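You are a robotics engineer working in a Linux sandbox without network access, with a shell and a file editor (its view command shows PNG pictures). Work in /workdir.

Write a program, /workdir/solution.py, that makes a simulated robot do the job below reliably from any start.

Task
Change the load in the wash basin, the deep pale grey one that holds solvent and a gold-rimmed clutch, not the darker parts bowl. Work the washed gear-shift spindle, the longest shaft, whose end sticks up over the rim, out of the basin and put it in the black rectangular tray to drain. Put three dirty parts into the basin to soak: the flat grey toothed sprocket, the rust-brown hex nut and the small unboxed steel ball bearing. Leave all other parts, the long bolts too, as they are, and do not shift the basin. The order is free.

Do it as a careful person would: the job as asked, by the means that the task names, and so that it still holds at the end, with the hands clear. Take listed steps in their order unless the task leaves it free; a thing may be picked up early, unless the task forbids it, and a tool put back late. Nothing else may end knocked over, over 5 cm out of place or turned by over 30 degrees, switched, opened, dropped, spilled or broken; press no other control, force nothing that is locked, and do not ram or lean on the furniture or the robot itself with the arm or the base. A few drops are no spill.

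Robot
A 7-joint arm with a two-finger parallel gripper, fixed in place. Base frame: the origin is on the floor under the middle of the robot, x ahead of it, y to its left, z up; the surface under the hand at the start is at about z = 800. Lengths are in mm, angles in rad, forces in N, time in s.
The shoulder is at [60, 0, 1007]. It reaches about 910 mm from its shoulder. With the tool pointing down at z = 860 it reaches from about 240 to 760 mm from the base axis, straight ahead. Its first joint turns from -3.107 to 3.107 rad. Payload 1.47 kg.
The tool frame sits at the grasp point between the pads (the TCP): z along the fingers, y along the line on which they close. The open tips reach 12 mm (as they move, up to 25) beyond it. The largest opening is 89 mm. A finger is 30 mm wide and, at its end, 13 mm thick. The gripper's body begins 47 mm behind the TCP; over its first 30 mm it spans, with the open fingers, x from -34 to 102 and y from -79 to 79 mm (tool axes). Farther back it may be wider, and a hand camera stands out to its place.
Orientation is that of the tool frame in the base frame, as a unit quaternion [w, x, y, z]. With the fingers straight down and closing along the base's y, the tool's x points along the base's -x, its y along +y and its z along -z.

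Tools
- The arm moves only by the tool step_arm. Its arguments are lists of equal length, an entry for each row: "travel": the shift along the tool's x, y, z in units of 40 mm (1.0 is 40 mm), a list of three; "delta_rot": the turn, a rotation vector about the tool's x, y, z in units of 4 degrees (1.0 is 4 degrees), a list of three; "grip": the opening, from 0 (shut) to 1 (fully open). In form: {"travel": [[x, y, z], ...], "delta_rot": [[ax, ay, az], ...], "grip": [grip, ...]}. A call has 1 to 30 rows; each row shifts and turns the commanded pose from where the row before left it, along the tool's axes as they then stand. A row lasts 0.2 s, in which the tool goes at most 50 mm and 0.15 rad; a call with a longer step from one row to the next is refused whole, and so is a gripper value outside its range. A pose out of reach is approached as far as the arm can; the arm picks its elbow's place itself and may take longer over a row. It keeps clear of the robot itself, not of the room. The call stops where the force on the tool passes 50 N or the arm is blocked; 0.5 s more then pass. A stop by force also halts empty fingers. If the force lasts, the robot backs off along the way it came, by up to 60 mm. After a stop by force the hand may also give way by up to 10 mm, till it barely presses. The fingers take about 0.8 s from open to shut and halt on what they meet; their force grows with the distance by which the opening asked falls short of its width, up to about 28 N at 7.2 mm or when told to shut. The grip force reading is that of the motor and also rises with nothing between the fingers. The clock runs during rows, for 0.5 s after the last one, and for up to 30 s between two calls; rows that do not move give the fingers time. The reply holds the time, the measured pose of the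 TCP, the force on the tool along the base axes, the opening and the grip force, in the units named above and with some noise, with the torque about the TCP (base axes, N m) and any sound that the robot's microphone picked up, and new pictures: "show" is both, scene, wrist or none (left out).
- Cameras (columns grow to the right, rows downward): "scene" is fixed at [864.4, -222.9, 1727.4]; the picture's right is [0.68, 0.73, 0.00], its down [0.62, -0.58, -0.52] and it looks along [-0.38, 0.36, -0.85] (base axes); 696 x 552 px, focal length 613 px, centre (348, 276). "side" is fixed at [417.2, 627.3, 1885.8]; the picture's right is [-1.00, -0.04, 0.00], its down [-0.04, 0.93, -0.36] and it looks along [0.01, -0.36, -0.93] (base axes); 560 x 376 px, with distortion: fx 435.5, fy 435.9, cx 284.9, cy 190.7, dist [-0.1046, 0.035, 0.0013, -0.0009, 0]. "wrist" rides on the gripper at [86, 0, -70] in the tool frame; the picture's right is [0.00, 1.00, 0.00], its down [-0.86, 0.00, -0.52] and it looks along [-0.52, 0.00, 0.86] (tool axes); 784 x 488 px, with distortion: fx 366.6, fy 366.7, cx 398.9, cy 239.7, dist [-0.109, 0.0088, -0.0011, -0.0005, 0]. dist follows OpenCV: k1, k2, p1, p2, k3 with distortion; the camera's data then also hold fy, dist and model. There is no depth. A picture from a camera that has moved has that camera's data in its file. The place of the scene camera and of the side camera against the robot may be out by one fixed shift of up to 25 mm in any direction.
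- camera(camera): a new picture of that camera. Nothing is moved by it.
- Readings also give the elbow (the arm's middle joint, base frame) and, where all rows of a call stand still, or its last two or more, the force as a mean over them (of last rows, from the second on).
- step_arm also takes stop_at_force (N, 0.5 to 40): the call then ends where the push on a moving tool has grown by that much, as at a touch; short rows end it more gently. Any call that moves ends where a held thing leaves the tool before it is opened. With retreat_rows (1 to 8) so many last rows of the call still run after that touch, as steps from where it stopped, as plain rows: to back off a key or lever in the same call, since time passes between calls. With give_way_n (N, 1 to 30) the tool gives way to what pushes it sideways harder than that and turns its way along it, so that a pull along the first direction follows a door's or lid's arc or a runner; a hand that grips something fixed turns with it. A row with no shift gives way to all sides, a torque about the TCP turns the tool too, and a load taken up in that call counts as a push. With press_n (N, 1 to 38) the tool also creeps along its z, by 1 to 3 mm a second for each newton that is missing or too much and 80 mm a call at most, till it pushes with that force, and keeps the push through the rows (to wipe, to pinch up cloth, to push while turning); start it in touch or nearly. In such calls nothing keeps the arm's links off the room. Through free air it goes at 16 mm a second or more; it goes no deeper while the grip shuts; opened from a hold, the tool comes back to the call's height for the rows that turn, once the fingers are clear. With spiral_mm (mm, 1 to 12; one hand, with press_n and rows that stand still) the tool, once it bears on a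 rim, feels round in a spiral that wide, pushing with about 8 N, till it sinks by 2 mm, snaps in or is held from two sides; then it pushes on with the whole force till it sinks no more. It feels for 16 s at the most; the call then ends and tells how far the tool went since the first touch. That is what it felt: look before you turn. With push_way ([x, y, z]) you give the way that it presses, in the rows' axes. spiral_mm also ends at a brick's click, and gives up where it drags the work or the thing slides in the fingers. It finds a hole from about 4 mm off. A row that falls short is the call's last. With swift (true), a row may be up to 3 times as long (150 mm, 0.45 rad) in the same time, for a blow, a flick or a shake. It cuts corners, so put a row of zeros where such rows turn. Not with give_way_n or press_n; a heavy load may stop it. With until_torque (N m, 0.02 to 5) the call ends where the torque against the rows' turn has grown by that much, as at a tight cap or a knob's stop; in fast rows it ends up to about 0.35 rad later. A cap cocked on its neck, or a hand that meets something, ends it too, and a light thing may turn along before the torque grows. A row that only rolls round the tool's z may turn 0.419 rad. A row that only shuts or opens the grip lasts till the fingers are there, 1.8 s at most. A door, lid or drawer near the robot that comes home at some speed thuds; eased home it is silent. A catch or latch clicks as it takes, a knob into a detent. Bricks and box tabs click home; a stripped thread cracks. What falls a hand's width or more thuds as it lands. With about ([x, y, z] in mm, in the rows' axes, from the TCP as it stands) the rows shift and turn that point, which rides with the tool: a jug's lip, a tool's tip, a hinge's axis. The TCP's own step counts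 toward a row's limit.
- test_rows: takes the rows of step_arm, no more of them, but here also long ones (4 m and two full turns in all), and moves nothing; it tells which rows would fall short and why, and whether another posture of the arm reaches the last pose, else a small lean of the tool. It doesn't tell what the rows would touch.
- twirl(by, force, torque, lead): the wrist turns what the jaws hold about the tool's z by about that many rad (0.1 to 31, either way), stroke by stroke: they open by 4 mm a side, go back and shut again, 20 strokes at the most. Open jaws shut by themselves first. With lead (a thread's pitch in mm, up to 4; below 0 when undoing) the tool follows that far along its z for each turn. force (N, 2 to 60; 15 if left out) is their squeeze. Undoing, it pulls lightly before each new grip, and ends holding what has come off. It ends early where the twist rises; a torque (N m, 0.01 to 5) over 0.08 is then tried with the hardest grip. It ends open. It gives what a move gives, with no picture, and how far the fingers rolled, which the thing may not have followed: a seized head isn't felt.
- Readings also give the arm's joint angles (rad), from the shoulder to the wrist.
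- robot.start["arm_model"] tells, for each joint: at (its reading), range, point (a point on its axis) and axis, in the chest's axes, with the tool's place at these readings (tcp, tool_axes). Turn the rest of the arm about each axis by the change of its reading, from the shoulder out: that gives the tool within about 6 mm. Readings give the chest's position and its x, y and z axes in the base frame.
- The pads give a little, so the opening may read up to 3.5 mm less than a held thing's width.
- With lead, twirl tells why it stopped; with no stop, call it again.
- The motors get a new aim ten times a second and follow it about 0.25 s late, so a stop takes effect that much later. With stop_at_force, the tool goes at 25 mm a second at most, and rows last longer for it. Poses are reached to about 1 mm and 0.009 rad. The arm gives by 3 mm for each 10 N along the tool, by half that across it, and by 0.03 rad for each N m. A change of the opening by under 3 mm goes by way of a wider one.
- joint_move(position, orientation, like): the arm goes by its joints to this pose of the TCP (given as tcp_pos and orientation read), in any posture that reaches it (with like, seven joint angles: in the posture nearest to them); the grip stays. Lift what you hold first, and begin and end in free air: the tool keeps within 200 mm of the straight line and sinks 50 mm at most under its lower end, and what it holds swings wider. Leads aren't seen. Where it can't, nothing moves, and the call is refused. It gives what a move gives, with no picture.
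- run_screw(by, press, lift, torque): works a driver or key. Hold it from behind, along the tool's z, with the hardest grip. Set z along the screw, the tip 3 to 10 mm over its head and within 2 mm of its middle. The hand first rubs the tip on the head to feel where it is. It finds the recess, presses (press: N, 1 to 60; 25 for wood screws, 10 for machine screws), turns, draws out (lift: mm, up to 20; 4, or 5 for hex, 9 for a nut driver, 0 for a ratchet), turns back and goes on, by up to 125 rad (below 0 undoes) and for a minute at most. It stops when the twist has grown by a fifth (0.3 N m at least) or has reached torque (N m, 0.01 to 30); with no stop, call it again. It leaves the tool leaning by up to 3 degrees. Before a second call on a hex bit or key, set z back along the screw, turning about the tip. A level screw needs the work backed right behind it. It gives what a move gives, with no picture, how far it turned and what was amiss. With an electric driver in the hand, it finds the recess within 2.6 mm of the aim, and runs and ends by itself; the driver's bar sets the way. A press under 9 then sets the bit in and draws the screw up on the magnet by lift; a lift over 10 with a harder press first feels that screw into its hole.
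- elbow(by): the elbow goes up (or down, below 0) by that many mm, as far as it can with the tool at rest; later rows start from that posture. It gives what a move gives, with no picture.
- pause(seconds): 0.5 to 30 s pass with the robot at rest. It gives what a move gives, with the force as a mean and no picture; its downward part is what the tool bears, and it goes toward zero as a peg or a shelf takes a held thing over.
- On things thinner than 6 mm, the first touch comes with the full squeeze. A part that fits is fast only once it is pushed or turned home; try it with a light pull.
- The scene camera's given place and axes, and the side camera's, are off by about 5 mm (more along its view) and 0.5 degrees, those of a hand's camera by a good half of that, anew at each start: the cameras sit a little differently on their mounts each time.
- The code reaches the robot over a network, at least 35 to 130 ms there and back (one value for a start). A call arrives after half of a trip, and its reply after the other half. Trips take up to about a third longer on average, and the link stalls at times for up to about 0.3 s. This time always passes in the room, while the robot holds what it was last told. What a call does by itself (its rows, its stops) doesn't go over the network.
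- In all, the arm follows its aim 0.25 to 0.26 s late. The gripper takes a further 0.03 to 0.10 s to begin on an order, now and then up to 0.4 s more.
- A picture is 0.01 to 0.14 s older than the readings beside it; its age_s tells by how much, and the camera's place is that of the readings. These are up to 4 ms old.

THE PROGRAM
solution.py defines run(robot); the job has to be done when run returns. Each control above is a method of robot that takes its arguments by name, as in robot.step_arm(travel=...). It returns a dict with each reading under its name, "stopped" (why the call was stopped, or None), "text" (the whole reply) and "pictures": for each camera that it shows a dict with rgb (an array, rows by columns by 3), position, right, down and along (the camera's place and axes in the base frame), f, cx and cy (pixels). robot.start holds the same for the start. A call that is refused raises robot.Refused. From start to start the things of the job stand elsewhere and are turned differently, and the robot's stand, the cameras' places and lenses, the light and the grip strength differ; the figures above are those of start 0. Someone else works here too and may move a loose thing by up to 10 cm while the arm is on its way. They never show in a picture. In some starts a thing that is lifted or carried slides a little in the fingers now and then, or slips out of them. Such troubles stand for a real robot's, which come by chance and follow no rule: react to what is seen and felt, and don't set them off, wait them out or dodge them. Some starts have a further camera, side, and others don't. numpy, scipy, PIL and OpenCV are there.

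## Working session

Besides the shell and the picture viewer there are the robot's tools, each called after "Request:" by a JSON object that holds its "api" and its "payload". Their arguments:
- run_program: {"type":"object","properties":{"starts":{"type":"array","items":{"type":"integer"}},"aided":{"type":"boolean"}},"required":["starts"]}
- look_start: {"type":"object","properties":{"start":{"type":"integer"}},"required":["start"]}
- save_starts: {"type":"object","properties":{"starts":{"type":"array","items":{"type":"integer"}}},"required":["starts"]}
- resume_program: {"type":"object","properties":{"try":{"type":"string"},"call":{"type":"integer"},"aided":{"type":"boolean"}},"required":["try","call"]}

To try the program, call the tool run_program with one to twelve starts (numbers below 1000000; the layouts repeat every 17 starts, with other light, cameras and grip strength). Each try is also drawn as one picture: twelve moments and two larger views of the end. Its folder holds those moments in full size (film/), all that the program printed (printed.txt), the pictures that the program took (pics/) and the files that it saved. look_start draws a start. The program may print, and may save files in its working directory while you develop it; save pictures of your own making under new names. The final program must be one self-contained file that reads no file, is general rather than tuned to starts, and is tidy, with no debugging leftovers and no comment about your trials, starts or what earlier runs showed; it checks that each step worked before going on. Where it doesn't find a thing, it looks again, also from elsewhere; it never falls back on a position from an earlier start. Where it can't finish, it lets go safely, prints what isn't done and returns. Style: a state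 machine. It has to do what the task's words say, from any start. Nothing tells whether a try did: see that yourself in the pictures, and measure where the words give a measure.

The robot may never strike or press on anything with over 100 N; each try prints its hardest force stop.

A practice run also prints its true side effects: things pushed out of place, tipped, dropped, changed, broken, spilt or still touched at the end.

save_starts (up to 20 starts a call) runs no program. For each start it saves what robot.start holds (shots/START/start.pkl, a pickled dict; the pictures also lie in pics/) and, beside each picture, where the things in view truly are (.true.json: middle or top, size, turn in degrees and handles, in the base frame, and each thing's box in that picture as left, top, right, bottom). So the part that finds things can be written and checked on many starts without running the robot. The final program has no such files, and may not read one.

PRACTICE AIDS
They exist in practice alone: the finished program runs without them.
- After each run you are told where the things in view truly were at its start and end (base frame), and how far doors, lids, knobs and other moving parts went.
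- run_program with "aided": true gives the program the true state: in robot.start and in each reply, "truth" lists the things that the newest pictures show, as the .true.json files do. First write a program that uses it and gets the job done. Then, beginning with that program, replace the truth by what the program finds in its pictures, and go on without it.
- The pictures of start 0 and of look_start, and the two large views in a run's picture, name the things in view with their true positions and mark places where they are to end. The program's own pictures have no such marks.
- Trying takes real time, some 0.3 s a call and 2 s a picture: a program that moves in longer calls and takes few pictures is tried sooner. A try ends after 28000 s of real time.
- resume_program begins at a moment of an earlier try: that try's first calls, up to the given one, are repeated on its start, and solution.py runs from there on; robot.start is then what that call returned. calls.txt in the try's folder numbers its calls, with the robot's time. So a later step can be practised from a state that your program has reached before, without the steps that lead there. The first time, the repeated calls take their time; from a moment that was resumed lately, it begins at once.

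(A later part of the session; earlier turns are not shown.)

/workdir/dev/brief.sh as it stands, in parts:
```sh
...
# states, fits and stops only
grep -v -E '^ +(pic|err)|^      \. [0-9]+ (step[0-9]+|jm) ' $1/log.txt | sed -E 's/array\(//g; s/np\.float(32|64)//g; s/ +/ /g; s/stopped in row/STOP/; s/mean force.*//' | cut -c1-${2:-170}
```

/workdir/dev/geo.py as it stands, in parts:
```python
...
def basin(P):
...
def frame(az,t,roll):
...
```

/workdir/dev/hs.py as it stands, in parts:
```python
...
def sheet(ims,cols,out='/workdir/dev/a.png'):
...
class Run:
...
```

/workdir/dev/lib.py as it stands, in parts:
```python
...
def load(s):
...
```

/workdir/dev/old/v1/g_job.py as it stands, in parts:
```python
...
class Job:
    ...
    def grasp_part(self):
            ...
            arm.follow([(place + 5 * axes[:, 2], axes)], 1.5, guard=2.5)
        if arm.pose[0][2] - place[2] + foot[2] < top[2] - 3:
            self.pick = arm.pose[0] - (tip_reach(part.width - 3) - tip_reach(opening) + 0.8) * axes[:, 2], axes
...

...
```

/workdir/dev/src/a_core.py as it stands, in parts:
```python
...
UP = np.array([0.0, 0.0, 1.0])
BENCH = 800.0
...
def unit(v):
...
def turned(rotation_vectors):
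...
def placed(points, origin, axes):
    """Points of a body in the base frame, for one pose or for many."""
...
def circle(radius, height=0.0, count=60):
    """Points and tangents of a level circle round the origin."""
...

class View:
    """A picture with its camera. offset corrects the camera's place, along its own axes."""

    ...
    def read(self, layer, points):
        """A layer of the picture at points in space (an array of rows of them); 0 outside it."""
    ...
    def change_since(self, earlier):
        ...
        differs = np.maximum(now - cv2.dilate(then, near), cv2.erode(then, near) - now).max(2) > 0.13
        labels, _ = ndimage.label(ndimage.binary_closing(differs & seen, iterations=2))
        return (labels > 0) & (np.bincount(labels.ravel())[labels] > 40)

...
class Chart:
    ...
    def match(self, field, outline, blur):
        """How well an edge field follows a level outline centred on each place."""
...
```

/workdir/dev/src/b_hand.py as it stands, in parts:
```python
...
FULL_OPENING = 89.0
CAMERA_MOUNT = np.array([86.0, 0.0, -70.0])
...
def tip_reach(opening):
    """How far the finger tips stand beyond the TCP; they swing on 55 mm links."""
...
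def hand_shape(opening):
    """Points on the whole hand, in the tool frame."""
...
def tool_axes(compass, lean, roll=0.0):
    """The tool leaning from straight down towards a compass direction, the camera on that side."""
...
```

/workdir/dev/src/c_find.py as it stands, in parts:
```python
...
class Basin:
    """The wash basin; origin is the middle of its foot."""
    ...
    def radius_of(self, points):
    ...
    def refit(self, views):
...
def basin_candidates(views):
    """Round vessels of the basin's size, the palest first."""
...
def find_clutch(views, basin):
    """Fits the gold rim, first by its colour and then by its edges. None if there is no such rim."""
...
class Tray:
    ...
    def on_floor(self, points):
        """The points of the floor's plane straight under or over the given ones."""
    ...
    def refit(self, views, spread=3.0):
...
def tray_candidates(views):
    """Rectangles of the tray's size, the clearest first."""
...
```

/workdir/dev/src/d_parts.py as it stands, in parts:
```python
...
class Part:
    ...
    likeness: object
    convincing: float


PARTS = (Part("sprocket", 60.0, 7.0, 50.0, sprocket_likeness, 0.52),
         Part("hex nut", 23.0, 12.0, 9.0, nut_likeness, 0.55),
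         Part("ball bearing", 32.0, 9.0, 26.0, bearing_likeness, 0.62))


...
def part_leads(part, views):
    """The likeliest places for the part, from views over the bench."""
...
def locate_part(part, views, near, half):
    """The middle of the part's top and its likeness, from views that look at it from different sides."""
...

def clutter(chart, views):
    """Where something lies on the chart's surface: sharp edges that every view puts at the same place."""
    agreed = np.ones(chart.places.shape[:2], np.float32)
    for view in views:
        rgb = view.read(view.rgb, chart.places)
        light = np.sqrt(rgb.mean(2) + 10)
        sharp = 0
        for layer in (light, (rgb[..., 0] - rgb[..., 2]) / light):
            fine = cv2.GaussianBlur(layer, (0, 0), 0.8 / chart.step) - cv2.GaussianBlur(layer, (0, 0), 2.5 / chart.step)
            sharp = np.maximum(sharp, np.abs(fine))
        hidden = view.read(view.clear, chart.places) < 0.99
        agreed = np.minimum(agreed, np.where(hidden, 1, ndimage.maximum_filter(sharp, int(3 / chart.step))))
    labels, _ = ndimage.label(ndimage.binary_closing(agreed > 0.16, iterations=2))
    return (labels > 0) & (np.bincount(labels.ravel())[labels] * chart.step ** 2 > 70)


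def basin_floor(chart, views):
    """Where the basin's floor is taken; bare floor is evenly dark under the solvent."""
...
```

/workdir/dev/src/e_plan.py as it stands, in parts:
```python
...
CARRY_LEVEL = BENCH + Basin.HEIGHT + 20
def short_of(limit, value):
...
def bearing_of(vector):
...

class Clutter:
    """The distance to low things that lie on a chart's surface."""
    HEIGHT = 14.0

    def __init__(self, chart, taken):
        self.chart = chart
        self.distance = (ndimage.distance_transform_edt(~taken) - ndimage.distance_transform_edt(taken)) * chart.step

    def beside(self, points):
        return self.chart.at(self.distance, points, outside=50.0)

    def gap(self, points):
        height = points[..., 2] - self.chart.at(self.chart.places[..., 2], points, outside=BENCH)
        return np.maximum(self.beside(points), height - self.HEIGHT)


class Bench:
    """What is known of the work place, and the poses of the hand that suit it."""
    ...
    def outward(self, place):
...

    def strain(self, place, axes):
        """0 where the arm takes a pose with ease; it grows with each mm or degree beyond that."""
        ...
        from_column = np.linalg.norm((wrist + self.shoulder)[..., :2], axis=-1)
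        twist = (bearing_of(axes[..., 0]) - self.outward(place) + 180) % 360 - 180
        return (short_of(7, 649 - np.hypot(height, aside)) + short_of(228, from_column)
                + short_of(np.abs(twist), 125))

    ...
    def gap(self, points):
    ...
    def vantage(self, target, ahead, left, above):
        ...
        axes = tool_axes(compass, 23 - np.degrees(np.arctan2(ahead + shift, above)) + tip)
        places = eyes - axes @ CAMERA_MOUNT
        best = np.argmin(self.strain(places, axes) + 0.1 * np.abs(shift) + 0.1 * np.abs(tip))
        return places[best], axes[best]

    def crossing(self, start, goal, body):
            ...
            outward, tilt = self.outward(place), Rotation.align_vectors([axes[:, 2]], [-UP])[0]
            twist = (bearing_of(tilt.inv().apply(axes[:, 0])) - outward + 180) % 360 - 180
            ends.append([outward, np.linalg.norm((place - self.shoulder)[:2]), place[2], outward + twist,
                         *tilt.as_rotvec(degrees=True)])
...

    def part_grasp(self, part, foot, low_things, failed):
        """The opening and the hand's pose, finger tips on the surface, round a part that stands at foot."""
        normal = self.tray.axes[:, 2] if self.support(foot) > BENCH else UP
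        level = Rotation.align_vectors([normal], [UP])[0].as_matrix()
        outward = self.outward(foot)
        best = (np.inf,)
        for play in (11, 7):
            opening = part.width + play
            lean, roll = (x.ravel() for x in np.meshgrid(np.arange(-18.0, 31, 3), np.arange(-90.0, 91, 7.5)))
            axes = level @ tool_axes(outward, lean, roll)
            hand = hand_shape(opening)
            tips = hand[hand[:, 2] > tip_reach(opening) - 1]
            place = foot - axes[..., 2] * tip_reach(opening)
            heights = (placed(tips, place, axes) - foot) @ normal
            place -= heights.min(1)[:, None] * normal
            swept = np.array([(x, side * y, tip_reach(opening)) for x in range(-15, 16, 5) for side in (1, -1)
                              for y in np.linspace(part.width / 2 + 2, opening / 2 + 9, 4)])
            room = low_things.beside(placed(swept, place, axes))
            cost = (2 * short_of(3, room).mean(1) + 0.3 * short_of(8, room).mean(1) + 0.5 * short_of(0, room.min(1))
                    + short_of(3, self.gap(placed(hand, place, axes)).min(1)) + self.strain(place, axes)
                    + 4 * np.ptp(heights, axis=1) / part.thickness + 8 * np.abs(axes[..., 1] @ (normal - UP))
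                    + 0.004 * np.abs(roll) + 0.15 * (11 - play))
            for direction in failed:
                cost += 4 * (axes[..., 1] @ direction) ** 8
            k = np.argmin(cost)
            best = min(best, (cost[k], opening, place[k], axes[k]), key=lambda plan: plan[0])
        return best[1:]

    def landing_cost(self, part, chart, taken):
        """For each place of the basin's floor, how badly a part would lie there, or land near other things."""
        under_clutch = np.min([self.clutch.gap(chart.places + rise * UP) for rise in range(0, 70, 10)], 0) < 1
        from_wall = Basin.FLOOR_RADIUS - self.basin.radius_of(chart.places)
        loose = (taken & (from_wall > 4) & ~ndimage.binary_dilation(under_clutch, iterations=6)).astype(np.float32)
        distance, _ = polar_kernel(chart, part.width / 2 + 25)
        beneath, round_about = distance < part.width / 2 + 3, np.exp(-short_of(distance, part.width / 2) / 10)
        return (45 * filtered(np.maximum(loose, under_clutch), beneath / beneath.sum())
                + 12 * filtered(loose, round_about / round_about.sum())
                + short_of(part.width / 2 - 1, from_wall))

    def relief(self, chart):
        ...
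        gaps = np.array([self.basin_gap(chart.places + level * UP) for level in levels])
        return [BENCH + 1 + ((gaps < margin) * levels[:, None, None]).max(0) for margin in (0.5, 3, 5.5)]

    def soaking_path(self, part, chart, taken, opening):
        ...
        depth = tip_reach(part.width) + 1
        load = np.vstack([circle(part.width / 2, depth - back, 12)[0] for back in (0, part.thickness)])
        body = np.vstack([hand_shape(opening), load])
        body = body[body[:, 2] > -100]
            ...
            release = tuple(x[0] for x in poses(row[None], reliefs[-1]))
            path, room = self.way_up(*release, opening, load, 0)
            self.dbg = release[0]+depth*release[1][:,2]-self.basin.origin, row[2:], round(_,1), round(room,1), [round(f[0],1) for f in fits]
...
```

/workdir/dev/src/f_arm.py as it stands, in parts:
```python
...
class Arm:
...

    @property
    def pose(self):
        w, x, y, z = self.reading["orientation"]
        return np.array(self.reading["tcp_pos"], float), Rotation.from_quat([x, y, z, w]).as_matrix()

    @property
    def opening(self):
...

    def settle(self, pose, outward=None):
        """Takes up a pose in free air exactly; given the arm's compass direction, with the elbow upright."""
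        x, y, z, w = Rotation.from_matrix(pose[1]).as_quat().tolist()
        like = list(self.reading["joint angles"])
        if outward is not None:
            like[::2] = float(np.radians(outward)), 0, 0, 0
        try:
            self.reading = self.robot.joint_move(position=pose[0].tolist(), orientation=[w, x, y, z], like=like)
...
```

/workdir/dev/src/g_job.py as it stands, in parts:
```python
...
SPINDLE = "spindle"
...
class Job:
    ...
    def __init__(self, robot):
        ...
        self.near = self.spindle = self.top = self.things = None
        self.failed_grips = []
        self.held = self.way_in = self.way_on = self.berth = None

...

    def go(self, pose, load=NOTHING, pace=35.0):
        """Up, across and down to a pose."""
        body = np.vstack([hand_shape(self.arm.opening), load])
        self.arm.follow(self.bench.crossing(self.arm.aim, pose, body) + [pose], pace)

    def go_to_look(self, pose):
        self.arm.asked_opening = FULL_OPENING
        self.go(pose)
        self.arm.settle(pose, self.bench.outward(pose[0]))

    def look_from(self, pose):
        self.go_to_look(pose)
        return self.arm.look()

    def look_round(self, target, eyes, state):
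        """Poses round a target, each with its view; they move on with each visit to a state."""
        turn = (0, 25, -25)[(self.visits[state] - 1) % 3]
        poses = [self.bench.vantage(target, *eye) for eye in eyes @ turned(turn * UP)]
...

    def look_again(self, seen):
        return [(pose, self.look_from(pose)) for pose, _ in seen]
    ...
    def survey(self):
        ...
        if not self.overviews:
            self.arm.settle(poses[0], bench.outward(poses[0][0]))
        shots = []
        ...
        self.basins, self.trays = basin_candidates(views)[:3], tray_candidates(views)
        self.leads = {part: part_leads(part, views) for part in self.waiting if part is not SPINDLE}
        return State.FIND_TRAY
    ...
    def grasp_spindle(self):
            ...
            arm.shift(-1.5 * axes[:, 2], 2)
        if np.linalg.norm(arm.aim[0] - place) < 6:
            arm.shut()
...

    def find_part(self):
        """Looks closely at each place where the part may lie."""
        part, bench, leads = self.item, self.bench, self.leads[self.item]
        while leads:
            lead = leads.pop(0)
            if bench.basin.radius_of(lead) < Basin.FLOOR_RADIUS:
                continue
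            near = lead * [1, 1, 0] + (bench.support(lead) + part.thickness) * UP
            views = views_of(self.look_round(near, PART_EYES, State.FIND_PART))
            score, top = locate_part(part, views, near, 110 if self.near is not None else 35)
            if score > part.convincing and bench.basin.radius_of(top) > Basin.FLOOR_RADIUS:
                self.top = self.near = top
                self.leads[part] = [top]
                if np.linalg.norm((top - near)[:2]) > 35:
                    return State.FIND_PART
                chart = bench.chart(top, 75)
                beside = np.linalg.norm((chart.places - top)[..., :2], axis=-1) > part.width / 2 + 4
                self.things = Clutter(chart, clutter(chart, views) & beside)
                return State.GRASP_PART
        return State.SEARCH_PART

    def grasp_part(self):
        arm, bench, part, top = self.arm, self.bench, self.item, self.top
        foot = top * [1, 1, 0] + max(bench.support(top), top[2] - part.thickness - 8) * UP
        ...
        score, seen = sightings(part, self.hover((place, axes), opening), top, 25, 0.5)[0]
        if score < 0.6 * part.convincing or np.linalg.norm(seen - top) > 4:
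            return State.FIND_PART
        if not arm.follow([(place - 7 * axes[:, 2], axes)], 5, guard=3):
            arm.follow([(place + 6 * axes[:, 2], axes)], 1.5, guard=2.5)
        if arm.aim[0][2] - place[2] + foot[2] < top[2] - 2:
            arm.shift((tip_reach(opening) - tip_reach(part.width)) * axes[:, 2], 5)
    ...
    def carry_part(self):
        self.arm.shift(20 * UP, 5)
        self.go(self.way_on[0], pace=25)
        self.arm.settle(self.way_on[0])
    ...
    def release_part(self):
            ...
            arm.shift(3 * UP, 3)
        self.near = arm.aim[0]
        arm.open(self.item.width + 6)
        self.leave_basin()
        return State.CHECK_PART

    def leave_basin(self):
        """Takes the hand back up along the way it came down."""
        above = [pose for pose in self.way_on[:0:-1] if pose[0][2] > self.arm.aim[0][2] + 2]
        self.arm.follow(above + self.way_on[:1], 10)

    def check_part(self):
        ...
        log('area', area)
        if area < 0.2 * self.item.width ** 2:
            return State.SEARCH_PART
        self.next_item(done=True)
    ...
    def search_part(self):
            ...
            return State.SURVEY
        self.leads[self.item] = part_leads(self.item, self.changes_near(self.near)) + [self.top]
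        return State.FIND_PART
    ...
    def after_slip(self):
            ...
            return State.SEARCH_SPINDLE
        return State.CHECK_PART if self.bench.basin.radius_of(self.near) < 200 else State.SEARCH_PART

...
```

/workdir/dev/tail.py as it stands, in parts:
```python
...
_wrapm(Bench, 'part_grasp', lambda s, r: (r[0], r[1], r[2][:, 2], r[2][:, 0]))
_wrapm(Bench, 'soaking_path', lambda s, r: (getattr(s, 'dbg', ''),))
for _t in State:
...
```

```bash
cd /workdir; for s in 11 12 9 2; do echo == $s; grep -E "spindle_grasp|soaking_path|shown|area|refit|find_spindle|TRUE (wash|drain)|heard|REFUSED" runs/008_start$s/log.txt | sed -E 's/array\(//g; s/np\.float(32|64)//g; s/ +/ /g; s/mean force.*//; s/Spindle\(.*\]\]\)\)//; s/\[[0-9.]+\] //' | awk '!seen[$0]++' | cut -c1-130 | head -26;  grep -A4 RELEASE_PART runs/008_start$s/log.txt | grep step1\  | sed -E 's/ +/ /g; s/ F .*op / op /' | head -3; done; python - <<'EOF'
import pickle,glob,numpy as np
for f in sorted(glob.glob('/workdir/shots/*/start.pkl'))[:20]:
    s=pickle.load(open(f,'rb')); print(f.split('/')[-2],s['tcp_pos'],s['orientation'],np.round(s['joint angles'],1), end=' | ')
EOF
```

```text
== 11
 TRUE drain tray [542.0, 350.0, 833.0] 180.0 4
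 TRUE wash basin [854.0, 206.0, 846.0] 90.0 0
 refit [541. 345. 805.] [542.88 348.58 812.25] [-0.05 -0.02 1. ] 0.62
 refit [850. 202.5 800. ] [853.61 204.58 800. ] 0.54
 find_spindle  0.48823760075311606
 spindle_grasp [906.92 245.69 898.48] [ 0.73 0.28 -0.62] 8.007977947441656
spindle shown 0.46003916701872133
tray shown 0.38143587
 refit [542.88 348.58 812.25] [542.91 348.57 812.1 ] [-0.05 -0.02 1. ] 0.62
 find_spindle  0.5258298203296305
 refit [853.61 204.58 800. ] [853.6 204.69 800. ] 0.58
 soaking_path ([-28.01, -53. , 68.9 ]), [ 18.32, -13.34, 39.5 ]), 14.4, (7.8), [14.4, 14.4, 27.0, 30.0, 27.0, 26.9])
basin shown 0.41726375
area 6375.424
 soaking_path ([-74.99, -22.94, 64.8 ]), [ 8.3 , -6.14, 9.07]), 8.4, (7.3), [8.5, 8.4, 11.9, 12.1, 9.5, 9.4])
basin shown 0.36109844
area 962.7822
 soaking_path ([51.7 , 15.95, 66.94]), [ 13.59, -37.44, -23.7 ]), 12.9, (7.4), [13.3, 12.9, 13.3, 13.0, 14.8, 14.8])
basin shown 0.36738136
area 1420.0449
 . 86 step1 206.8 [820.0, 144.9, 890.2] op 66.6 j3 0.134 mean force: [0.14, 0.11, -0.12]
 . 115 step1 259.3 [775.5, 177.2, 891.2] op 28.8 j3 0.024 mean force: [0.9, -0.32, -0.15]
 . 144 step1 314.6 [890.3, 214.5, 886.5] op 37.6 j3 0.089 mean force: [0.19, 0.13, 0.17]
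== 12
REFUSED it found no way there; nothing moved
 TRUE drain tray [514.0, 515.0, 829.0] 177.0 1
 TRUE wash basin [804.0, 205.0, 846.0] 90.0 0
 refit [517. 507. 805.] [512.86 513.2 805.71] [-0.03 0.03 1. ] 0.62
 refit [800. 200. 800.] [802.16 203.52 800. ] 0.46
 find_spindle  0.4515507579140772
 spindle_grasp [859.15 241.86 893.1 ] [ 0.51 0.17 -0.85] 8.049793351670239
spindle shown 0.48516065055238344
tray shown 0.45412552
 refit [512.86 513.2 805.71] [512.86 512.94 805.48] [-0.03 0.03 1. ] 0.63
 find_spindle  0.5133456104307859
 refit [802.16 203.52 800. ] [802.17 203.56 800. ] 0.48
 refit [517. 513. 805.] [513.78 512.71 805.29] [-0.03 0.02 1. ] 0.6
 refit [802.5 200. 800. ] [802.32 203.06 800. ] 0.49
 soaking_path ([ -5.52, -60.23, 32.79]), [ 0.48, -9.16, 57.62]), 12.3, (6.8), [12.3, 13.6, 23.4, 27.3, 23.0, 23.8])
basin shown 0.29773057
area 3514.8125
 soaking_path ([-60.4 , -45.47, 43.98]), [ 6.52, 1.18, 24.03]), 6.6, (6.2), [6.6, 7.8, 10.3, 10.3, 9.1, 9.6])
basin shown 0.3064697
area 584.86914
 soaking_path ([53.07, 17.45, 41.69]), [ 20.31, -22. , -31.9 ]), 13.1, (7.1), [13.1, 13.2, 17.5, 17.5, 17.4, 17.4])
basin shown 0.40364197
area 967.1846
 . 139 step1 323.6 [793.5, 142.1, 854.4] op 66.1 j3 0.11 mean force: [-0.15, -0.02, -0.14]
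 . 168 step1 382.5 [742.7, 154.8, 870.5] op 28.8 j3 -0.003 mean force: [1.64, 0.49, 0.42]
 . 198 step1 440.4 [845.7, 211.8, 864.0] op 37.4 j3 0.061 mean force: [-0.09, 0.27, -0.02]
== 9
REFUSED it found no way there; nothing moved
 TRUE drain tray [492.0, 400.0, 833.0] 180.0 4
 TRUE wash basin [804.0, 256.0, 846.0] 90.0 0
 refit [493. 399. 805.] [492.8 398.15 808.78] [-0.07 -0. 1. ] 0.7
 refit [802.5 255. 800. ] [803.26 254.71 800. ] 0.57
 find_spindle  0.5366903128793774
 spindle_grasp [860.11 292.14 893.24] [ 0.56 0.3 -0.77] 8.08174212127251
spindle shown 0.4866545089064356
tray shown 0.48489228
 refit [492.8 398.15 808.78] [492.61 398.18 808.86] [-0.07 -0. 1. ] 0.7
 find_spindle  0.574678224956192
 refit [803.26 254.71 800. ] [803.16 254.87 800. ] 0.6
 soaking_path ([ -5.92, -60.76, 45.14]), [ 7.71, -9.52, 56.44]), 14.7, (6.4), [14.7, 15.3, 27.2, 28.2, 26.6, 26.8])
basin shown 0.35557985
area 3689.495
 soaking_path ([-57.56, -47.36, 41.39]), [ 5.42, -2.23, 22.85]), 5.9, (6.1), [5.9, 7.4, 10.4, 10.7, 14.7, 14.7])
basin shown 0.34551495
area 684.46484
 soaking_path ([49.41, 18.15, 70.07]), [ 13.67, -26.32, -14.89]), 14.0, (8.4), [14.1, 14.0, 17.0, 17.0, 22.7, 22.7])
 . 262 step30 605.6 [284.0, 107.2, 937.2] F [-0.7, -0.5, 0.6] op 0.0 j3 -0.812 stopped in row 9: the held thing left the tool; the
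 . 263 step14 609.8 [323.6, 220.9, 1134.1] F [-0.3, 1.1, -1.0] op 88.8 j3 -0.609 heard: thud
 refit [496. 402. 805.] [492.97 398.45 808.88] [-0.04 0.03 1. ] 0.67
 refit [800. 252.5 800. ] [803.08 254.95 800. ] 0.61
 . 145 step1 334.2 [793.2, 191.1, 865.6] op 66.3 j3 0.188 mean force: [-0.05, 0.16, -0.09]
 . 174 step1 389.3 [744.1, 205.5, 867.5] op 29.4 j3 -0.012 mean force: [-0.12, -0.21, -0.46]
== 2
 TRUE drain tray [492.0, 300.0, 833.0] 180.0 4
 TRUE wash basin [804.0, 155.0, 846.0] 90.0 0
 refit [493. 303. 805.] [491.79 299.44 809.04] [-0.07 -0. 1. ] 0.69
 refit [802.5 155. 800. ] [802.86 155.3 800. ] 0.57
 find_spindle  0.5074023615428713
 spindle_grasp [859.57 192.56 893.86] [ 0.45 0.17 -0.88] 8.291964646440263
spindle shown 0.549188541191421
tray shown 0.376878
 refit [491.79 299.44 809.04] [492.13 299.32 808.96] [-0.06 0.01 1. ] 0.68
 find_spindle  0.5178786116814962
 refit [802.86 155.3 800. ] [802.91 155.27 800. ] 0.59
 soaking_path ([ -5.44, -61.06, 35.61]), [-1.27, -7.12, 64.97]), 14.0, (7.4), [14.0, 15.0, 23.1, 24.0, 26.2, 27.3])
area 0.0
 soaking_path ([ -3.77, -60.86, 33.81]), [-2.52, -7.53, 66.81]), 13.6, (7.5), [13.6, 15.0, 23.1, 26.1, 23.4, 27.2])
 soaking_path ([-28.99, -62.21, 22.93]), [-3.18, -3.32, 42.54]), 3.3, (6.1), [3.8, 6.2, 3.3, 3.6, 9.2, 9.2])
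basin shown 0.36394483
area 712.2324
 soaking_path ([-56.97, -46.89, 44.61]), [ 5.92, 1.63, 32.36]), 6.7, (6.1), [6.7, 6.7, 13.5, 13.1, 11.5, 12.1])
basin shown 0.350653
area 1231.5498
 . 176 step1 409.9 [772.1, 94.2, 850.2] op 29.3 j3 -0.204 mean force: [-0.1, -0.12, 0.04]
 . 220 step1 502.3 [747.4, 106.8, 870.2] op 37.3 j3 0.068 mean force: [0.0, -0.14, -0.18]
0 [369.4, 129.4, 1108.7] [0.0, 0.0, 1.0, 0.0] [ 1.3 -0.6 -0.6  2.1 -0.3  1.6 -2.4] | 1 [407.5, -155.5, 1150.1] [0.0, 0.0, 1.0, 0.0] [-0.5 -0.3  0.1  1.8  0.   1.6  2.7] | 10 [360.3, -92.7, 1165.5] [0.0, 0.0, 1.0, 0.0] [-0.5 -0.5  0.1  1.9  0.1  1.7  2.8] | 11 [369.6, 129.1, 1106.4] [0.0, 0.0, 1.0, 0.0] [ 1.3 -0.6 -0.6  2.1 -0.3  1.6 -2.4] | 12 [377.4, -104.5, 1199.7] [0.0, 0.0, 1.0, 0.0] [-0.7 -0.4  0.2  1.7  0.1  1.8  2.7] | 13 [392.9, 43.6, 1158.1] [0.0, 0.0, 1.0, 0.0] [ 1.1 -0.6 -0.6  1.9 -0.4  1.8 -2.6] | 14 [344.2, 345.2, 1133.0] [0.0, 0.0, 1.0, 0.0] [ 0.9 -0.1  0.   1.7  0.   1.6 -2.3] | 15 [266.8, 301.3, 1201.0] [0.0, 0.0, 1.0, 0.0] [ 1.  -0.3  0.   1.6  0.   1.8 -2.2] | 16 [207.2, 340.4, 1203.2] [0.0, 0.0, 1.0, 0.0] [ 1.1 -0.3  0.   1.6  0.   1.8 -2. ] | 2 [187.6, 396.8, 1117.8] [0.0, 0.0, 1.0, 0.0] [ 1.3 -0.2  0.   1.8  0.   1.5 -1.9] | 3 [302.9, 104.1, 1191.4] [0.0, 0.0, 1.0, 0.0] [ 1.1 -0.7 -0.4  1.9 -0.2  1.9 -2.4] | 4 [217.1, 319.6, 1191.4] [0.0, 0.0, 1.0, 0.0] [ 1.1 -0.3  0.   1.7  0.   1.7 -2. ] | 5 [379.2, 210.3, 1190.6] [0.0, -0.001, 1.0, 0.0] [ 0.9 -0.3 -0.3  1.6 -0.1  1.7 -2.5] | 6 [181.7, 347.0, 1205.6] [0.0, 0.0, 1.0, 0.0] [ 1.2 -0.3  0.   1.6  0.   1.8 -1.9] | 7 [467.3, -82.7, 1154.0] [0.0, 0.0, 1.0, 0.0] [-0.8 -0.2  0.5  1.7  0.1  1.6  2.8] | 8 [472.9, 247.9, 1162.8] [0.0, -0.001, 1.0, 0.0] [ 0.3  0.1  0.3  1.4 -0.   1.7 -2.6] | 9 [364.2, 109.7, 1212.2] [0.0, -0.001, 1.0, 0.0] [ 1.5 -0.6 -0.7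  1.7 -0.4  1.9 -2.4] | 
```

```bash
cd /workdir/dev; cat > ed.py <<'EOF'
def sub(f,a,b,n=1):
    f='/workdir/dev/'+f; s=open(f).read(); assert s.count(a)>=1,(f,a); open(f,'w').write(s.replace(a,b,n))
def block(f,a,b,new):
    f='/workdir/dev/'+f; s=open(f).read(); i=s.index(a); j=s.index(b,i+1) if b else len(s); open(f,'w').write(s[:i]+new+s[j:])
EOF
python - <<'EOF'
from ed import *
E='src/e_plan.py'; G='src/g_job.py'; F='src/f_arm.py'
sub(E,'''        twist = (bearing_of(axes[..., 0]) - self.outward(place) + 180) % 360 - 180
        return (short_of(7, 649 - np.hypot(height, aside)) + short_of(228, from_column)
                + short_of(np.abs(twist), 125))''','''        nearest = np.clip(280 - wrist[..., 2] / 4, 228, 262)
        return (short_of(7, 649 - np.hypot(height, aside)) + short_of(nearest, from_column)
                + short_of(np.abs(self.twist(place, axes)), 125))''')
sub(E,'''    def strain(self''','''    def twist(self, place, axes):
        """How far the camera's side of the hand is turned away from outward."""
        return (bearing_of(axes[..., 0]) - self.outward(place) + 180) % 360 - 180

    def strain(self''')
sub(E,'''            twist = (bearing_of(tilt.inv().apply(axes[:, 0])) - outward + 180) % 360 - 180
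''','''            twist = self.twist(place, tilt.inv().as_matrix() @ axes)
''')
sub(E,'''        places = eyes - axes @ CAMERA_MOUNT
''','''        places = eyes - axes @ CAMERA_MOUNT
        places[:, 2] = np.maximum(places[:, 2], CARRY_LEVEL + 30)
''')
block(E,'    def part_grasp(','    def landing_cost(','''    def part_grasp(self, part, foot, low_things, failed):
        """The opening and the hand's pose, finger tips on the surface, round a part that stands at foot."""
        normal = self.tray.axes[:, 2] if self.support(foot) > BENCH else UP
        lean, twist = (x.ravel() for x in np.meshgrid(np.arange(-30.0, 31, 3), np.arange(-112.5, 113, 7.5)))
        axes = Rotation.align_vectors([normal], [UP])[0].as_matrix() @ tool_axes(self.outward(foot) + twist, lean)
        plans = []
        for play in (11, 7):
            opening = part.width + play
            hand = hand_shape(opening)
            place = foot - axes[..., 2] * tip_reach(opening) + axes[..., 0] * np.clip(0.7 * lean, -9, 9)[:, None]
            place -= ((placed(hand, place, axes) - foot) @ normal).min(1)[:, None] * normal
            swept = np.array([(x, side * y, tip_reach(opening)) for x in range(-15, 16, 5) for side in (1, -1)
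                              for y in np.linspace(part.width / 2 + 2, opening / 2 + 9, 4)])
            beside = low_things.beside(placed(swept, place, axes))
            room = np.min([self.gap(placed(hand, place - back * axes[..., 2], axes)).min(1) for back in (0, 25, 50)], 0)
            cost = (2 * short_of(3, beside).mean(1) + 0.3 * short_of(8, beside).mean(1) + 0.5 * short_of(0, beside.min(1))
                    + 3 * short_of(2, room) + 0.4 * short_of(8, room) + self.strain(place, axes)
                    + 1.5 * np.abs(lean) / part.thickness + 8 * np.abs(axes[..., 1] @ (normal - UP))
                    + 0.004 * np.abs(twist) + 0.15 * (11 - play))
            for direction in failed:
                cost += 4 * (axes[..., 1] @ direction) ** 8
            best = np.argmin(cost)
            plans.append((cost[best], opening, place[best], axes[best]))
        return min(plans, key=lambda plan: plan[0])[1:]

    def way_off(self, part, place, axes, things):
        """The shift that takes a part to carrying height: on a slant towards the basin, if there is room."""
        body = placed(np.vstack([hand_shape(part.width), part.shape()]), place, axes)
        rise = CARRY_LEVEL - body[:, 2].min()
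        towards = unit((self.basin.origin - place) * [1, 1, 0])
        for run in (1.6, 1.0, 0.5):
            shift = rise * (UP + run * towards)
            swept = body + np.linspace(0.1, 1, 19)[:, None, None] * shift
            if np.minimum(self.gap(swept), np.maximum(things.beside(swept), swept[..., 2] - BENCH - 60)).min() > 5:
                return shift
        return np.zeros(3)

''')
sub(E,'''        load = np.vstack([circle(part.width / 2, depth - back, 12)[0] for back in (0, part.thickness)])
        body = np.vstack([hand_shape(opening), load])''','''        body = np.vstack([hand_shape(opening), part.shape()])''')
sub(E,"self.way_up(*release, opening, load, 0)","self.way_up(*release, opening, part.shape(), 0)")
sub(E,'(0.5, 3, 5.5)','(0.5, 3, 5)')
sub('src/d_parts.py','''    convincing: float
''','''    convincing: float

    def shape(self):
        """Points on the part as the finger tips hold it, in the tool frame."""
        foot = tip_reach(self.width) + 1
        return np.vstack([circle(self.width / 2, foot - back, 12)[0] for back in (0, self.thickness)])
''')
sub(F,'''    def settle(self, pose, outward=None):
        """Takes up a pose in free air exactly; given the arm's compass direction, with the elbow upright."""
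        x, y, z, w = Rotation.from_matrix(pose[1]).as_quat().tolist()
        like = list(self.reading["joint angles"])
        if outward is not None:
            like[::2] = float(np.radians(outward)), 0, 0, 0
''','''    def roll_back(self):
        """Turns the last joint to the middle of its range."""
        place, axes = self.aim
        self.follow([(place, axes @ turned([0, 0, -np.degrees(self.joints[6])]))])

    def settle(self, pose, rolls=None):
        """Takes up a pose in free air exactly, in a posture like the present one or with the given rolling joints."""
        x, y, z, w = Rotation.from_matrix(pose[1]).as_quat().tolist()
        like = list(self.joints)
        if rolls is not None:
            like[::2] = np.radians(rolls).tolist()
''')
sub(F,'''    @property
    def stopped(self):''','''    @property
    def joints(self):
        return self.reading["joint angles"]

    @property
    def stopped(self):''')
block(G,'    def go(self','    def look_from(','''    def go(self, pose, load=NOTHING, pace=35.0):
        """Up, across and down to a pose."""
        up, *across = self.bench.crossing(self.arm.aim, pose, np.vstack([hand_shape(self.arm.opening), load]))
        if abs(self.arm.joints[2]) > 0.6:
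            self.arm.follow([up], pace)
            self.settle_upright(up)
        self.arm.follow([up, *across, pose], pace)

    def settle_upright(self, pose):
        self.arm.settle(pose, [self.bench.outward(pose[0]), 0, 0, -self.bench.twist(*pose)])

    def go_to_look(self, pose):
        self.arm.asked_opening = FULL_OPENING
        self.go(pose)
        self.settle_upright(pose)

''')
block(G,'    def look_round(','    def look_again(','''    def look_round(self, target, eyes, state, side=0.0):
        """Poses round a target, turned to a side, each with its view; they move on with each visit to a state."""
        side += (0, 25, -25)[(self.visits[state] - 1) % 3]
        poses = [self.bench.vantage(target, *eye) for eye in eyes @ turned(side * UP).T]
        return [(pose, self.look_from(pose)) for pose in poses]

''')
sub(G,'''            self.arm.settle(poses[0], bench.outward(poses[0][0]))''','''            self.arm.roll_back()''')
sub(G,"if np.linalg.norm(arm.aim[0] - place) < 6:","if np.linalg.norm(arm.pose[0] - place) < 6:")
sub(G,"if arm.aim[0][2] - place[2] + foot[2]","if arm.pose[0][2] - place[2] + foot[2]")
block(G,'    def find_part(','    def grasp_part(','''    def find_part(self):
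        """Looks closely at each place where the part may lie, from the side away from the basin if that is near."""
        part, bench, leads = self.item, self.bench, self.leads[self.item]
        while leads:
            lead = leads.pop(0)
            near = lead * [1, 1, 0] + (bench.support(lead) + part.thickness) * UP
            shaded = bench.basin.radius_of(near) < 190
            side = bearing_of(near - bench.basin.origin) - bench.outward(near) if shaded else 0.0
            views = views_of(self.look_round(near, PART_EYES, State.FIND_PART, side))
            score, top = locate_part(part, views, near, 35 if self.near is None else 110)
            if score > part.convincing and bench.basin.radius_of(top) > Basin.FLOOR_RADIUS:
                self.unmoved = self.near is not None and np.linalg.norm(top - self.near) < 3
                self.top = self.near = top
                self.leads[part] = [top]
                if np.linalg.norm((top - near)[:2]) > 35:
                    return State.FIND_PART
                chart = bench.chart(top, 120)
                beside = np.linalg.norm((chart.places - top)[..., :2], axis=-1) > part.width / 2 + 4
                self.things = Clutter(chart, clutter(chart, views) & beside)
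                return State.GRASP_PART
        return State.SEARCH_PART

''')
sub(G,'''        if score < 0.6 * part.convincing or np.linalg.norm(seen - top) > 4:
''','''        if not self.unmoved and (score < 0.5 * part.convincing or np.linalg.norm(seen - top) > 4):
''')
sub(G,"self.failed_grips = []\n","self.failed_grips, self.unmoved = [], False\n")
sub(G,'''        self.arm.shift(20 * UP, 5)
        self.go(self.way_on[0], pace=25)''','''        place, axes = self.arm.aim
        slant = self.bench.way_off(self.item, place + 15 * UP, axes, self.things)
        self.arm.follow([(place + shift * UP, axes) for shift in (5, 15)] + [(place + 15 * UP + slant, axes)], 25)
        self.go(self.way_on[0], pace=25)''')
sub(G,'''        self.leads = {part: part_leads(part, views) for part in self.waiting if part is not SPINDLE}''',
'''        self.leads = {part: part_leads(part, views, self.basins) for part in self.waiting if part is not SPINDLE}''')
sub(G,'''        self.leads = {part: part_leads(part, views, self.basins) for part in self.waiting if part is not SPINDLE}''',
'''        self.leads = {part: part_leads(part, views) for part in self.waiting if part is not SPINDLE}''')
sub(G,'''        self.leads[self.item] = part_leads(self.item, self.changes_near(self.near)) + [self.top]''',
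'''        self.leads[self.item] = part_leads(self.item, self.changes_near(self.near))''')
sub(G,'''        if area < 0.2 * self.item.width ** 2:
            return State.SEARCH_PART''','''        if area < 0.2 * self.item.width ** 2:
            return State.FIND_PART''')
sub(G,'''        return State.CHECK_PART if self.bench.basin.radius_of(self.near) < 200 else State.SEARCH_PART''',
'''        self.leads[self.item] = [self.near + np.clip(self.top - self.near, -40, 40)]
        return State.CHECK_PART if self.bench.basin.radius_of(self.near) < 200 else State.FIND_PART''')
sub(G,'''            lead = leads.pop(0)
''','''            lead = leads.pop(0)
            if bench.basin.radius_of(lead) < Basin.FLOOR_RADIUS:
                continue
''')
sub(G,'''        self.near = arm.aim[0]
        arm.open(self.item.width + 6)
        self.leave_basin()
        return State.CHECK_PART

    def leave_basin(self):
        """Takes the hand back up along the way it came down."""
        above = [pose for pose in self.way_on[:0:-1] if pose[0][2] > self.arm.aim[0][2] + 2]
        self.arm.follow(above + self.way_on[:1], 10)
''','''        self.near, self.leads[self.item] = arm.aim[0], []
        arm.open(self.item.width + 6)
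        arm.follow([pose for pose in way[:0:-1] if pose[0][2] > self.near[2] + 2] + way[:1], 10)
        return State.CHECK_PART
''')
sub('tail.py',"_wrapm(Bench, 'soaking_path'","_wrapm(Bench, 'way_off', lambda s, r: (r,))\n_wrapm(Bench, 'soaking_path'")
EOF
./build.sh; cat > t21.py <<'EOF'
from hs import *
import re
def known(run):
    L=open(f'/workdir/runs/{run}/log.txt').read().split('\n'); R=Run(run); b=Bench(np.array([60,0,1007.]))
    R.b=b; R.L=L
    def pics(state,k=0,item=None):
        out=[];on=False
        for l in L:
            if re.match('[A-Z_]+ ',l):
                on=l.split()[0]==state and (item is None or item in l)
                if on: out.append([])
            elif on and l.strip().startswith('pic'): out[-1].append(int(l.split()[1]))
        return out[k]
    R.pics=pics
    b.tray=tray_candidates(R.views(*range(6)))[0].refit(R.views(*pics('FIND_TRAY')),4)[0]
    V=R.views(*pics('FIND_BASIN')); b.basin=basin_candidates(R.views(*range(6)))[0].refit(V)[0]; b.clutch=find_clutch(V,b.basin)
    return R
if __name__=='__main__':
  ims=[]
  for run,item,p,k in (('008_start2','bearing',2,0),('008_start9','bearing',2,0),('008_start11','bearing',2,0),('008_start12','bearing',2,0),('008_start2','sprocket',0,1),('008_start2','sprocket',0,0),('008_start9','nut',1,0),('008_start12','nut',1,0)):
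    R=known(run); b=R.b; V=R.views(*R.pics('FIND_PART',k,item)[-2:]); part=PARTS[p]
    c=np.array(V[0].T[['front sprocket','rusty nut','worn ball bearing'][p]]['centre']); _,top=locate_part(part,V,c+part.thickness/2*UP,35)
    chart=b.chart(top,120); m=clutter(chart,V)&(np.linalg.norm((chart.places-top)[...,:2],axis=-1)>part.width/2+4); th=Clutter(chart,m)
    foot=top*[1,1,0]+b.support(top)*UP; t=time.time(); op,pl,ax=b.part_grasp(part,foot,th,[])
    print(run,item,top,op,pl,ax[:,2],'tw %.0f'%b.twist(pl,ax),'room %.1f'%b.gap(placed(hand_shape(op),pl,ax)).min(),b.way_off(part,pl+15*UP,ax,th),round(time.time()-t,1))
    im=V[0].read(V[0].rgb,chart.places)[...,::-1].copy(); im[m]=im[m]*.5+[0,0,127]
    H=placed(hand_shape(op),pl,ax); 
    for q in H[H[:,2]<foot[2]+15]: cv2.circle(im,tuple((q-chart.places[0,0])[:2].round().astype(int)),1,(0,255,0),-1)
    ims.append(cv2.resize(im[::-1],None,fx=1.4,fy=1.4))
  sheet(ims,4)
EOF
python t21.py
```

```text
1651 /workdir/solution.py
008_start2 bearing [213.61 104.01 807.5 ] 43.0 [212.08 103.25 825.  ] [-0.09 -0.05 -0.99] tw -8 room 45.6 [0. 0. 0.] 2.8
008_start9 bearing [222.2   78.33 809.5 ] 43.0 [219.67  78.51 825.62] [-0.16  0.01 -0.99] tw -30 room 139.9 [0. 0. 0.] 2.9
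008_start11 bearing [354.19   4.78 807.5 ] 43.0 [354.19   4.78 823.56] [ 0.  0. -1.] tw -22 room 100.5 [0. 0. 0.] 2.8
008_start12 bearing [283.  -46.  808.5] 43.0 [283.   -46.   823.56] [ 0.  0. -1.] tw 15 room 319.2 [0. 0. 0.] 2.6
008_start2 sprocket [655.5 205.  806.5] 71.0 [656.64 204.93 818.96] [ 0.05 -0.   -1.  ] tw -22 room 5.9 [0. 0. 0.] 2.7
008_start2 sprocket [449.89 253.97 818.5 ] 71.0 [448.54 253.94 823.98] [ 0.07  0.   -1.  ] tw -30 room 49.1 [0. 0. 0.] 2.6
008_start9 nut [443.91 269.46 825.5 ] 34.0 [442.89 272.43 832.12] [ 0.13  0.2  -0.97] tw 38 room 13.7 [0. 0. 0.] 2.7
008_start12 nut [457.77 387.26 816.5 ] 34.0 [457.05 387.97 832.17] [ 0.03 -0.03 -1.  ] tw 52 room 13.8 [0. 0. 0.] 2.8
```

View /workdir/dev/a.png

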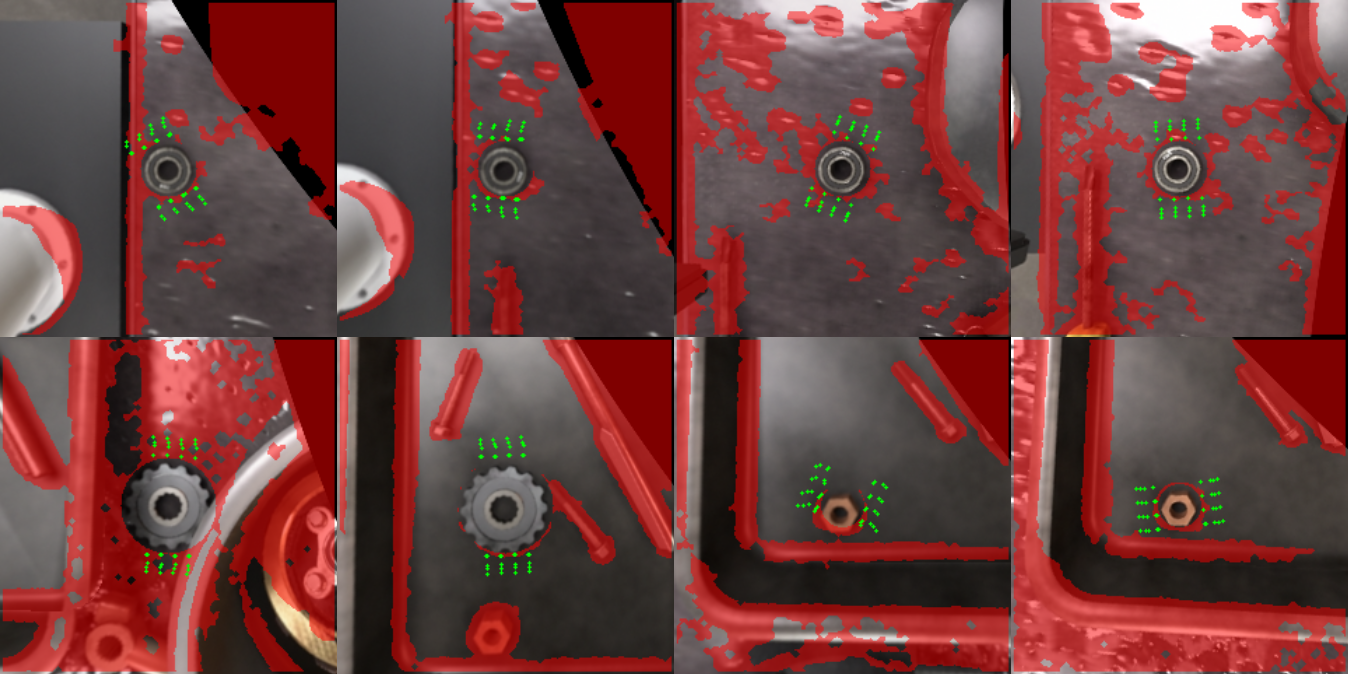

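```bash
cd /workdir/dev; python - <<'EOF'
from ed import *
E='src/e_plan.py'; G='src/g_job.py'; D='src/d_parts.py'
block(D,'def clutter(','def basin_floor(','''def clutter(chart, views):
    """Where something lies on the chart's surface: sharp edges that every view puts at the same place."""
    agreed = np.full(chart.places.shape[:2], np.inf)
    for view in views:
        rgb = view.read(view.rgb, chart.places)
        light = np.sqrt(rgb.mean(2) + 10)
        sharp = 0
        for layer in (light, (rgb[..., 0] - rgb[..., 2]) / light):
            fine, coarse = (cv2.GaussianBlur(layer, (0, 0), blur / chart.step) for blur in (0.8, 2.5))
            sharp = np.maximum(sharp, np.abs(fine - coarse))
        hidden = ndimage.binary_dilation(view.read(view.clear, chart.places) < 0.99, iterations=7)
        agreed = np.minimum(agreed, np.where(hidden, np.inf, ndimage.maximum_filter(sharp, int(3 / chart.step))))
    return patches(ndimage.binary_closing((agreed > 0.16) & np.isfinite(agreed), iterations=2), 70 / chart.step ** 2)


''')
sub('src/a_core.py','''class View:''','''def patches(mask, least):
    """The connected parts of a mask that have more than so many cells."""
    labels, _ = ndimage.label(mask)
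    return mask & (np.bincount(labels.ravel())[labels] > least)


class View:''')
sub('src/a_core.py','''        labels, _ = ndimage.label(ndimage.binary_closing(differs & seen, iterations=2))
        return (labels > 0) & (np.bincount(labels.ravel())[labels] > 40)''','''        return patches(ndimage.binary_closing(differs & seen, iterations=2), 40)''')
block(E,'class Clutter:','    def beside(','''class Clutter:
    """The distance to low things that lie on a chart's surface."""
    HEIGHT = 14.0

    def __init__(self, chart, taken):
        self.chart, self.taken = chart, taken
        self.distance = np.full(taken.shape, 50.0)
        if taken.any():
            self.distance = (ndimage.distance_transform_edt(~taken) - ndimage.distance_transform_edt(taken)) * chart.step

    def bulky(self):
        """Only the large things, which may also be tall."""
        return Clutter(self.chart, patches(self.taken, 700 / self.chart.step ** 2))

''')
block(E,'    def way_off(','    def landing_cost(','''    def way_off(self, part, place, axes, bulky):
        """The shift that takes a lifted part to carrying height on a slant towards the basin; none without room."""
        body = placed(np.vstack([hand_shape(part.width), part.shape()]), place, axes)
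        towards = unit((self.basin.origin - place) * [1, 1, 0])
        for run in (1.6, 1.0):
            shift = (CARRY_LEVEL - body[:, 2].min()) * (UP + run * towards)
            swept = body + np.linspace(0.2, 1, 17)[:, None, None] * shift
            if np.minimum(self.gap(swept), np.maximum(bulky.beside(swept), swept[..., 2] - BENCH - 60)).min() > 8:
                return shift
        return np.zeros(3)

''')
sub(G,"axes, self.things)\n        self.arm.follow","axes, self.things.bulky())\n        self.arm.follow")
sub(E,"np.meshgrid(np.arange(-30.0, 31, 3), np.arange(-112.5, 113, 7.5))","np.meshgrid([0, -3, 3, -6, 6, -10, 10, -15, 15, -22, 22, -30, 30], np.arange(-110, 111, 10))")
sub(E,"for back in (0, 25, 50)], 0)\n            cost","for back in (0, 35)], 0)\n            cost")
EOF
sed -i 's/b.way_off(part,pl+15\*UP,ax,th)/b.way_off(part,pl+15*UP,ax,th.bulky())/' t21.py; python t21.py; cat > t22.py <<'EOF'
from t21 import *
for run in ('008_start2','008_start9','008_start11','008_start12'):
    R=known(run); b=R.b
    for item in ('sprocket','nut'):
        V=R.views(*R.pics('FIND_PART',0,item)[-2:]); t,s=b.tray.refit(V,4); n=V[0].T['rusty nut']
        print(run,item,b.tray.origin,b.tray.axes[:,2],'->',t.origin,t.axes[:,2],round(s,2),n['centre'],n['tilt'],t.on_floor(np.array(n['centre']))[2]+6)
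EOF
python t22.py
```

```text
008_start2 bearing [213.61 104.01 807.5 ] 43.0 [212.05 103.31 825.  ] [-0.1  -0.04 -0.99] tw -10 room 45.5 [0. 0. 0.] 1.0
008_start9 bearing [222.2   78.33 809.5 ] 43.0 [219.4   78.53 825.81] [-0.17  0.01 -0.98] tw -30 room 139.4 [0. 0. 0.] 0.9
008_start11 bearing [354.19   4.78 807.5 ] 43.0 [354.19   4.78 823.56] [ 0.  0. -1.] tw -20 room 100.7 [0. 0. 0.] 0.9
008_start12 bearing [283.  -46.  808.5] 43.0 [283.   -46.   823.56] [ 0.  0. -1.] tw 10 room 317.0 [0. 0. 0.] 0.9
008_start2 sprocket [655.5 205.  806.5] 71.0 [657.77 204.96 819.66] [ 0.1  -0.   -0.99] tw -20 room 6.8 [0. 0. 0.] 0.9
008_start2 sprocket [449.89 253.97 818.5 ] 71.0 [448.54 253.94 823.98] [ 0.07  0.   -1.  ] tw -30 room 49.1 [0. 0. 0.] 0.7
008_start9 nut [443.91 269.46 825.5 ] 34.0 [442.72 270.91 830.95] [ 0.12  0.1  -0.99] tw 30 room 10.1 [0. 0. 0.] 0.7
008_start12 nut [457.77 387.26 816.5 ] 34.0 [457.05 387.97 832.17] [ 0.03 -0.03 -1.  ] tw 60 room 11.2 [0. 0. 0.] 0.9
008_start2 sprocket [491.79 299.44 809.04] [-0.07 -0.    1.  ] -> [488.9  301.2  811.59] [-0.04  0.    1.  ] 0.36 [445.0, 170.0, 817.0] 3 816.3353395259663
008_start2 nut [491.79 299.44 809.04] [-0.07 -0.    1.  ] -> [486.65 300.33 812.81] [-0.04  0.04  1.  ] 0.33 [444.0, 170.0, 821.0] 2 821.657492792956
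008_start9 sprocket [492.8  398.15 808.78] [-0.07 -0.    1.  ] -> [490.8  400.79 812.26] [-0.1 -0.   1. ] 0.33 [444.0, 270.0, 814.0] 4 813.7566656122293
008_start9 nut [492.8  398.15 808.78] [-0.07 -0.    1.  ] -> [488.93 399.83 811.65] [-0.01  0.03  1.  ] 0.34 [445.0, 270.0, 821.0] 2 821.0168729179081
008_start11 sprocket [542.88 348.58 812.25] [-0.05 -0.02  1.  ] -> [541.51 352.39 816.47] [-0.07  0.02  1.  ] 0.37 [494.0, 220.0, 815.0] 3 821.2949791033943
008_start11 nut [542.88 348.58 812.25] [-0.05 -0.02  1.  ] -> [541.09 350.99 815.89] [-0.03  0.03  1.  ] 0.35 [495.0, 220.0, 821.0] 2 824.6004798104445
008_start12 sprocket [512.86 513.2  805.71] [-0.03  0.03  1.  ] -> [516.68 505.16 795.28] [-0.18  0.24  0.95] 0.09 [459.0, 388.0, 814.0] 1 820.0325809757087
008_start12 nut [512.86 513.2  805.71] [-0.03  0.03  1.  ] -> [509.23 516.3  809.94] [-0.06  0.04  1.  ] 0.32 [459.0, 388.0, 814.0] 1 817.4177454418979
```

```bash
cd /workdir/dev; sed -i 's/im\[m\]=im\[m\]\*.5+\[0,0,127\]/m=th.bulky().taken; im[m]=im[m]*.5+[0,0,127]/; s/,(.008_start2.,.sprocket.,0,1).*):$/):/' t21.py; python t21.py >/dev/null; grep -n -E "^[A-Z_]+ |stopped|locate|leads|TRUE front" ../runs/008_start12/log.txt | sed -E 's/array\(//g; s/np\.float(32|64)//g; s/ +/ /g; s/mean force.*//' | cut -c1-150 | sed -n '14,48p'
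```

```text
91: . 46 step15g2 135.1 [506.0, 586.2, 846.0] F [0.1, 1.2, -1.6] op 16.4 j3 0.024 stopped in row 7: the force on the tool changed by as much as was as
96:CHECK_SPINDLE 137.9 spindle
112:FIND_BASIN 147.9 sprocket
127:CHOOSE 166.6 sprocket
128:FIND_PART 166.6 sprocket
134:REFUSED it found no way there; nothing moved
136: locate_part [0.4] ((0.34414893), [ 224.41, -161. , 803.5 ])) 
147: locate_part [0.4] ((0.18941286), [974.59, 184.1 , 846.5 ])) 
156: locate_part [0.4] ((0.2176868), [743.85, 558.37, 843.5 ])) 
157:SEARCH_PART 197.1 sprocket
158:SURVEY 197.1 sprocket
184: part_leads [5.0] [[467.88, 467.41, 813. ]), [287.13, -46.48, 813. ]), [538.03, 572.98, 813. ]), [850.05, 241.94, 813. ])] 
185: part_leads [4.8] [[456.88, 388.41, 813. ]), [769.05, 166.94, 813. ]), [ 760.05, -457.06, 813. ]), [ 819.05, -463.06, 813. ])] 
186: part_leads [7.0] [[283.13, -47.48, 813. ]), [276.88, 217.41, 813. ]), [413.36, 264.75, 813. ]), [ 714.88, -198.59, 813. ])] 
187:FIND_TRAY 226.6 sprocket
201:FIND_BASIN 263.4 sprocket
216:CHOOSE 274.4 sprocket
217:FIND_PART 274.4 sprocket
226: locate_part [0.3] ((0.6845422), [467.86, 470.7 , 814.34])) 
227:GRASP_PART 285.9 sprocket
236: . 131 step9g2.5 306.0 [467.0, 471.6, 826.1] F [0.3, -1.1, 0.2] op 70.7 j3 -0.082 stopped in row 7: the force on the tool changed by as much as wa
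242:CARRY_PART 309.2 sprocket
248: TRUE front sprocket [791.0, 137.0, 924.0] -89.0 10
250:RELEASE_PART 317.5 sprocket
256:CHECK_PART 326.8 sprocket
261: TRUE front sprocket [790.0, 151.0, 815.0] -96.0 15
271:CHOOSE 336.8 hex nut
272:FIND_PART 336.8 hex nut
281: locate_part [0.3] ((1.0086644), [457.85, 386.81, 816.88])) 
282:GRASP_PART 346.0 hex nut
291: . 160 step9g2.5 367.2 [457.1, 387.3, 831.6] F [-0.3, 0.7, 1.8] op 34.4 j3 0.197 stopped in row 8: the force on the tool changed by as much as was
297:CARRY_PART 369.1 hex nut
305:RELEASE_PART 376.4 hex nut
311:CHECK_PART 385.7 hex nut
326:CHOOSE 395.1 ball bearing
```

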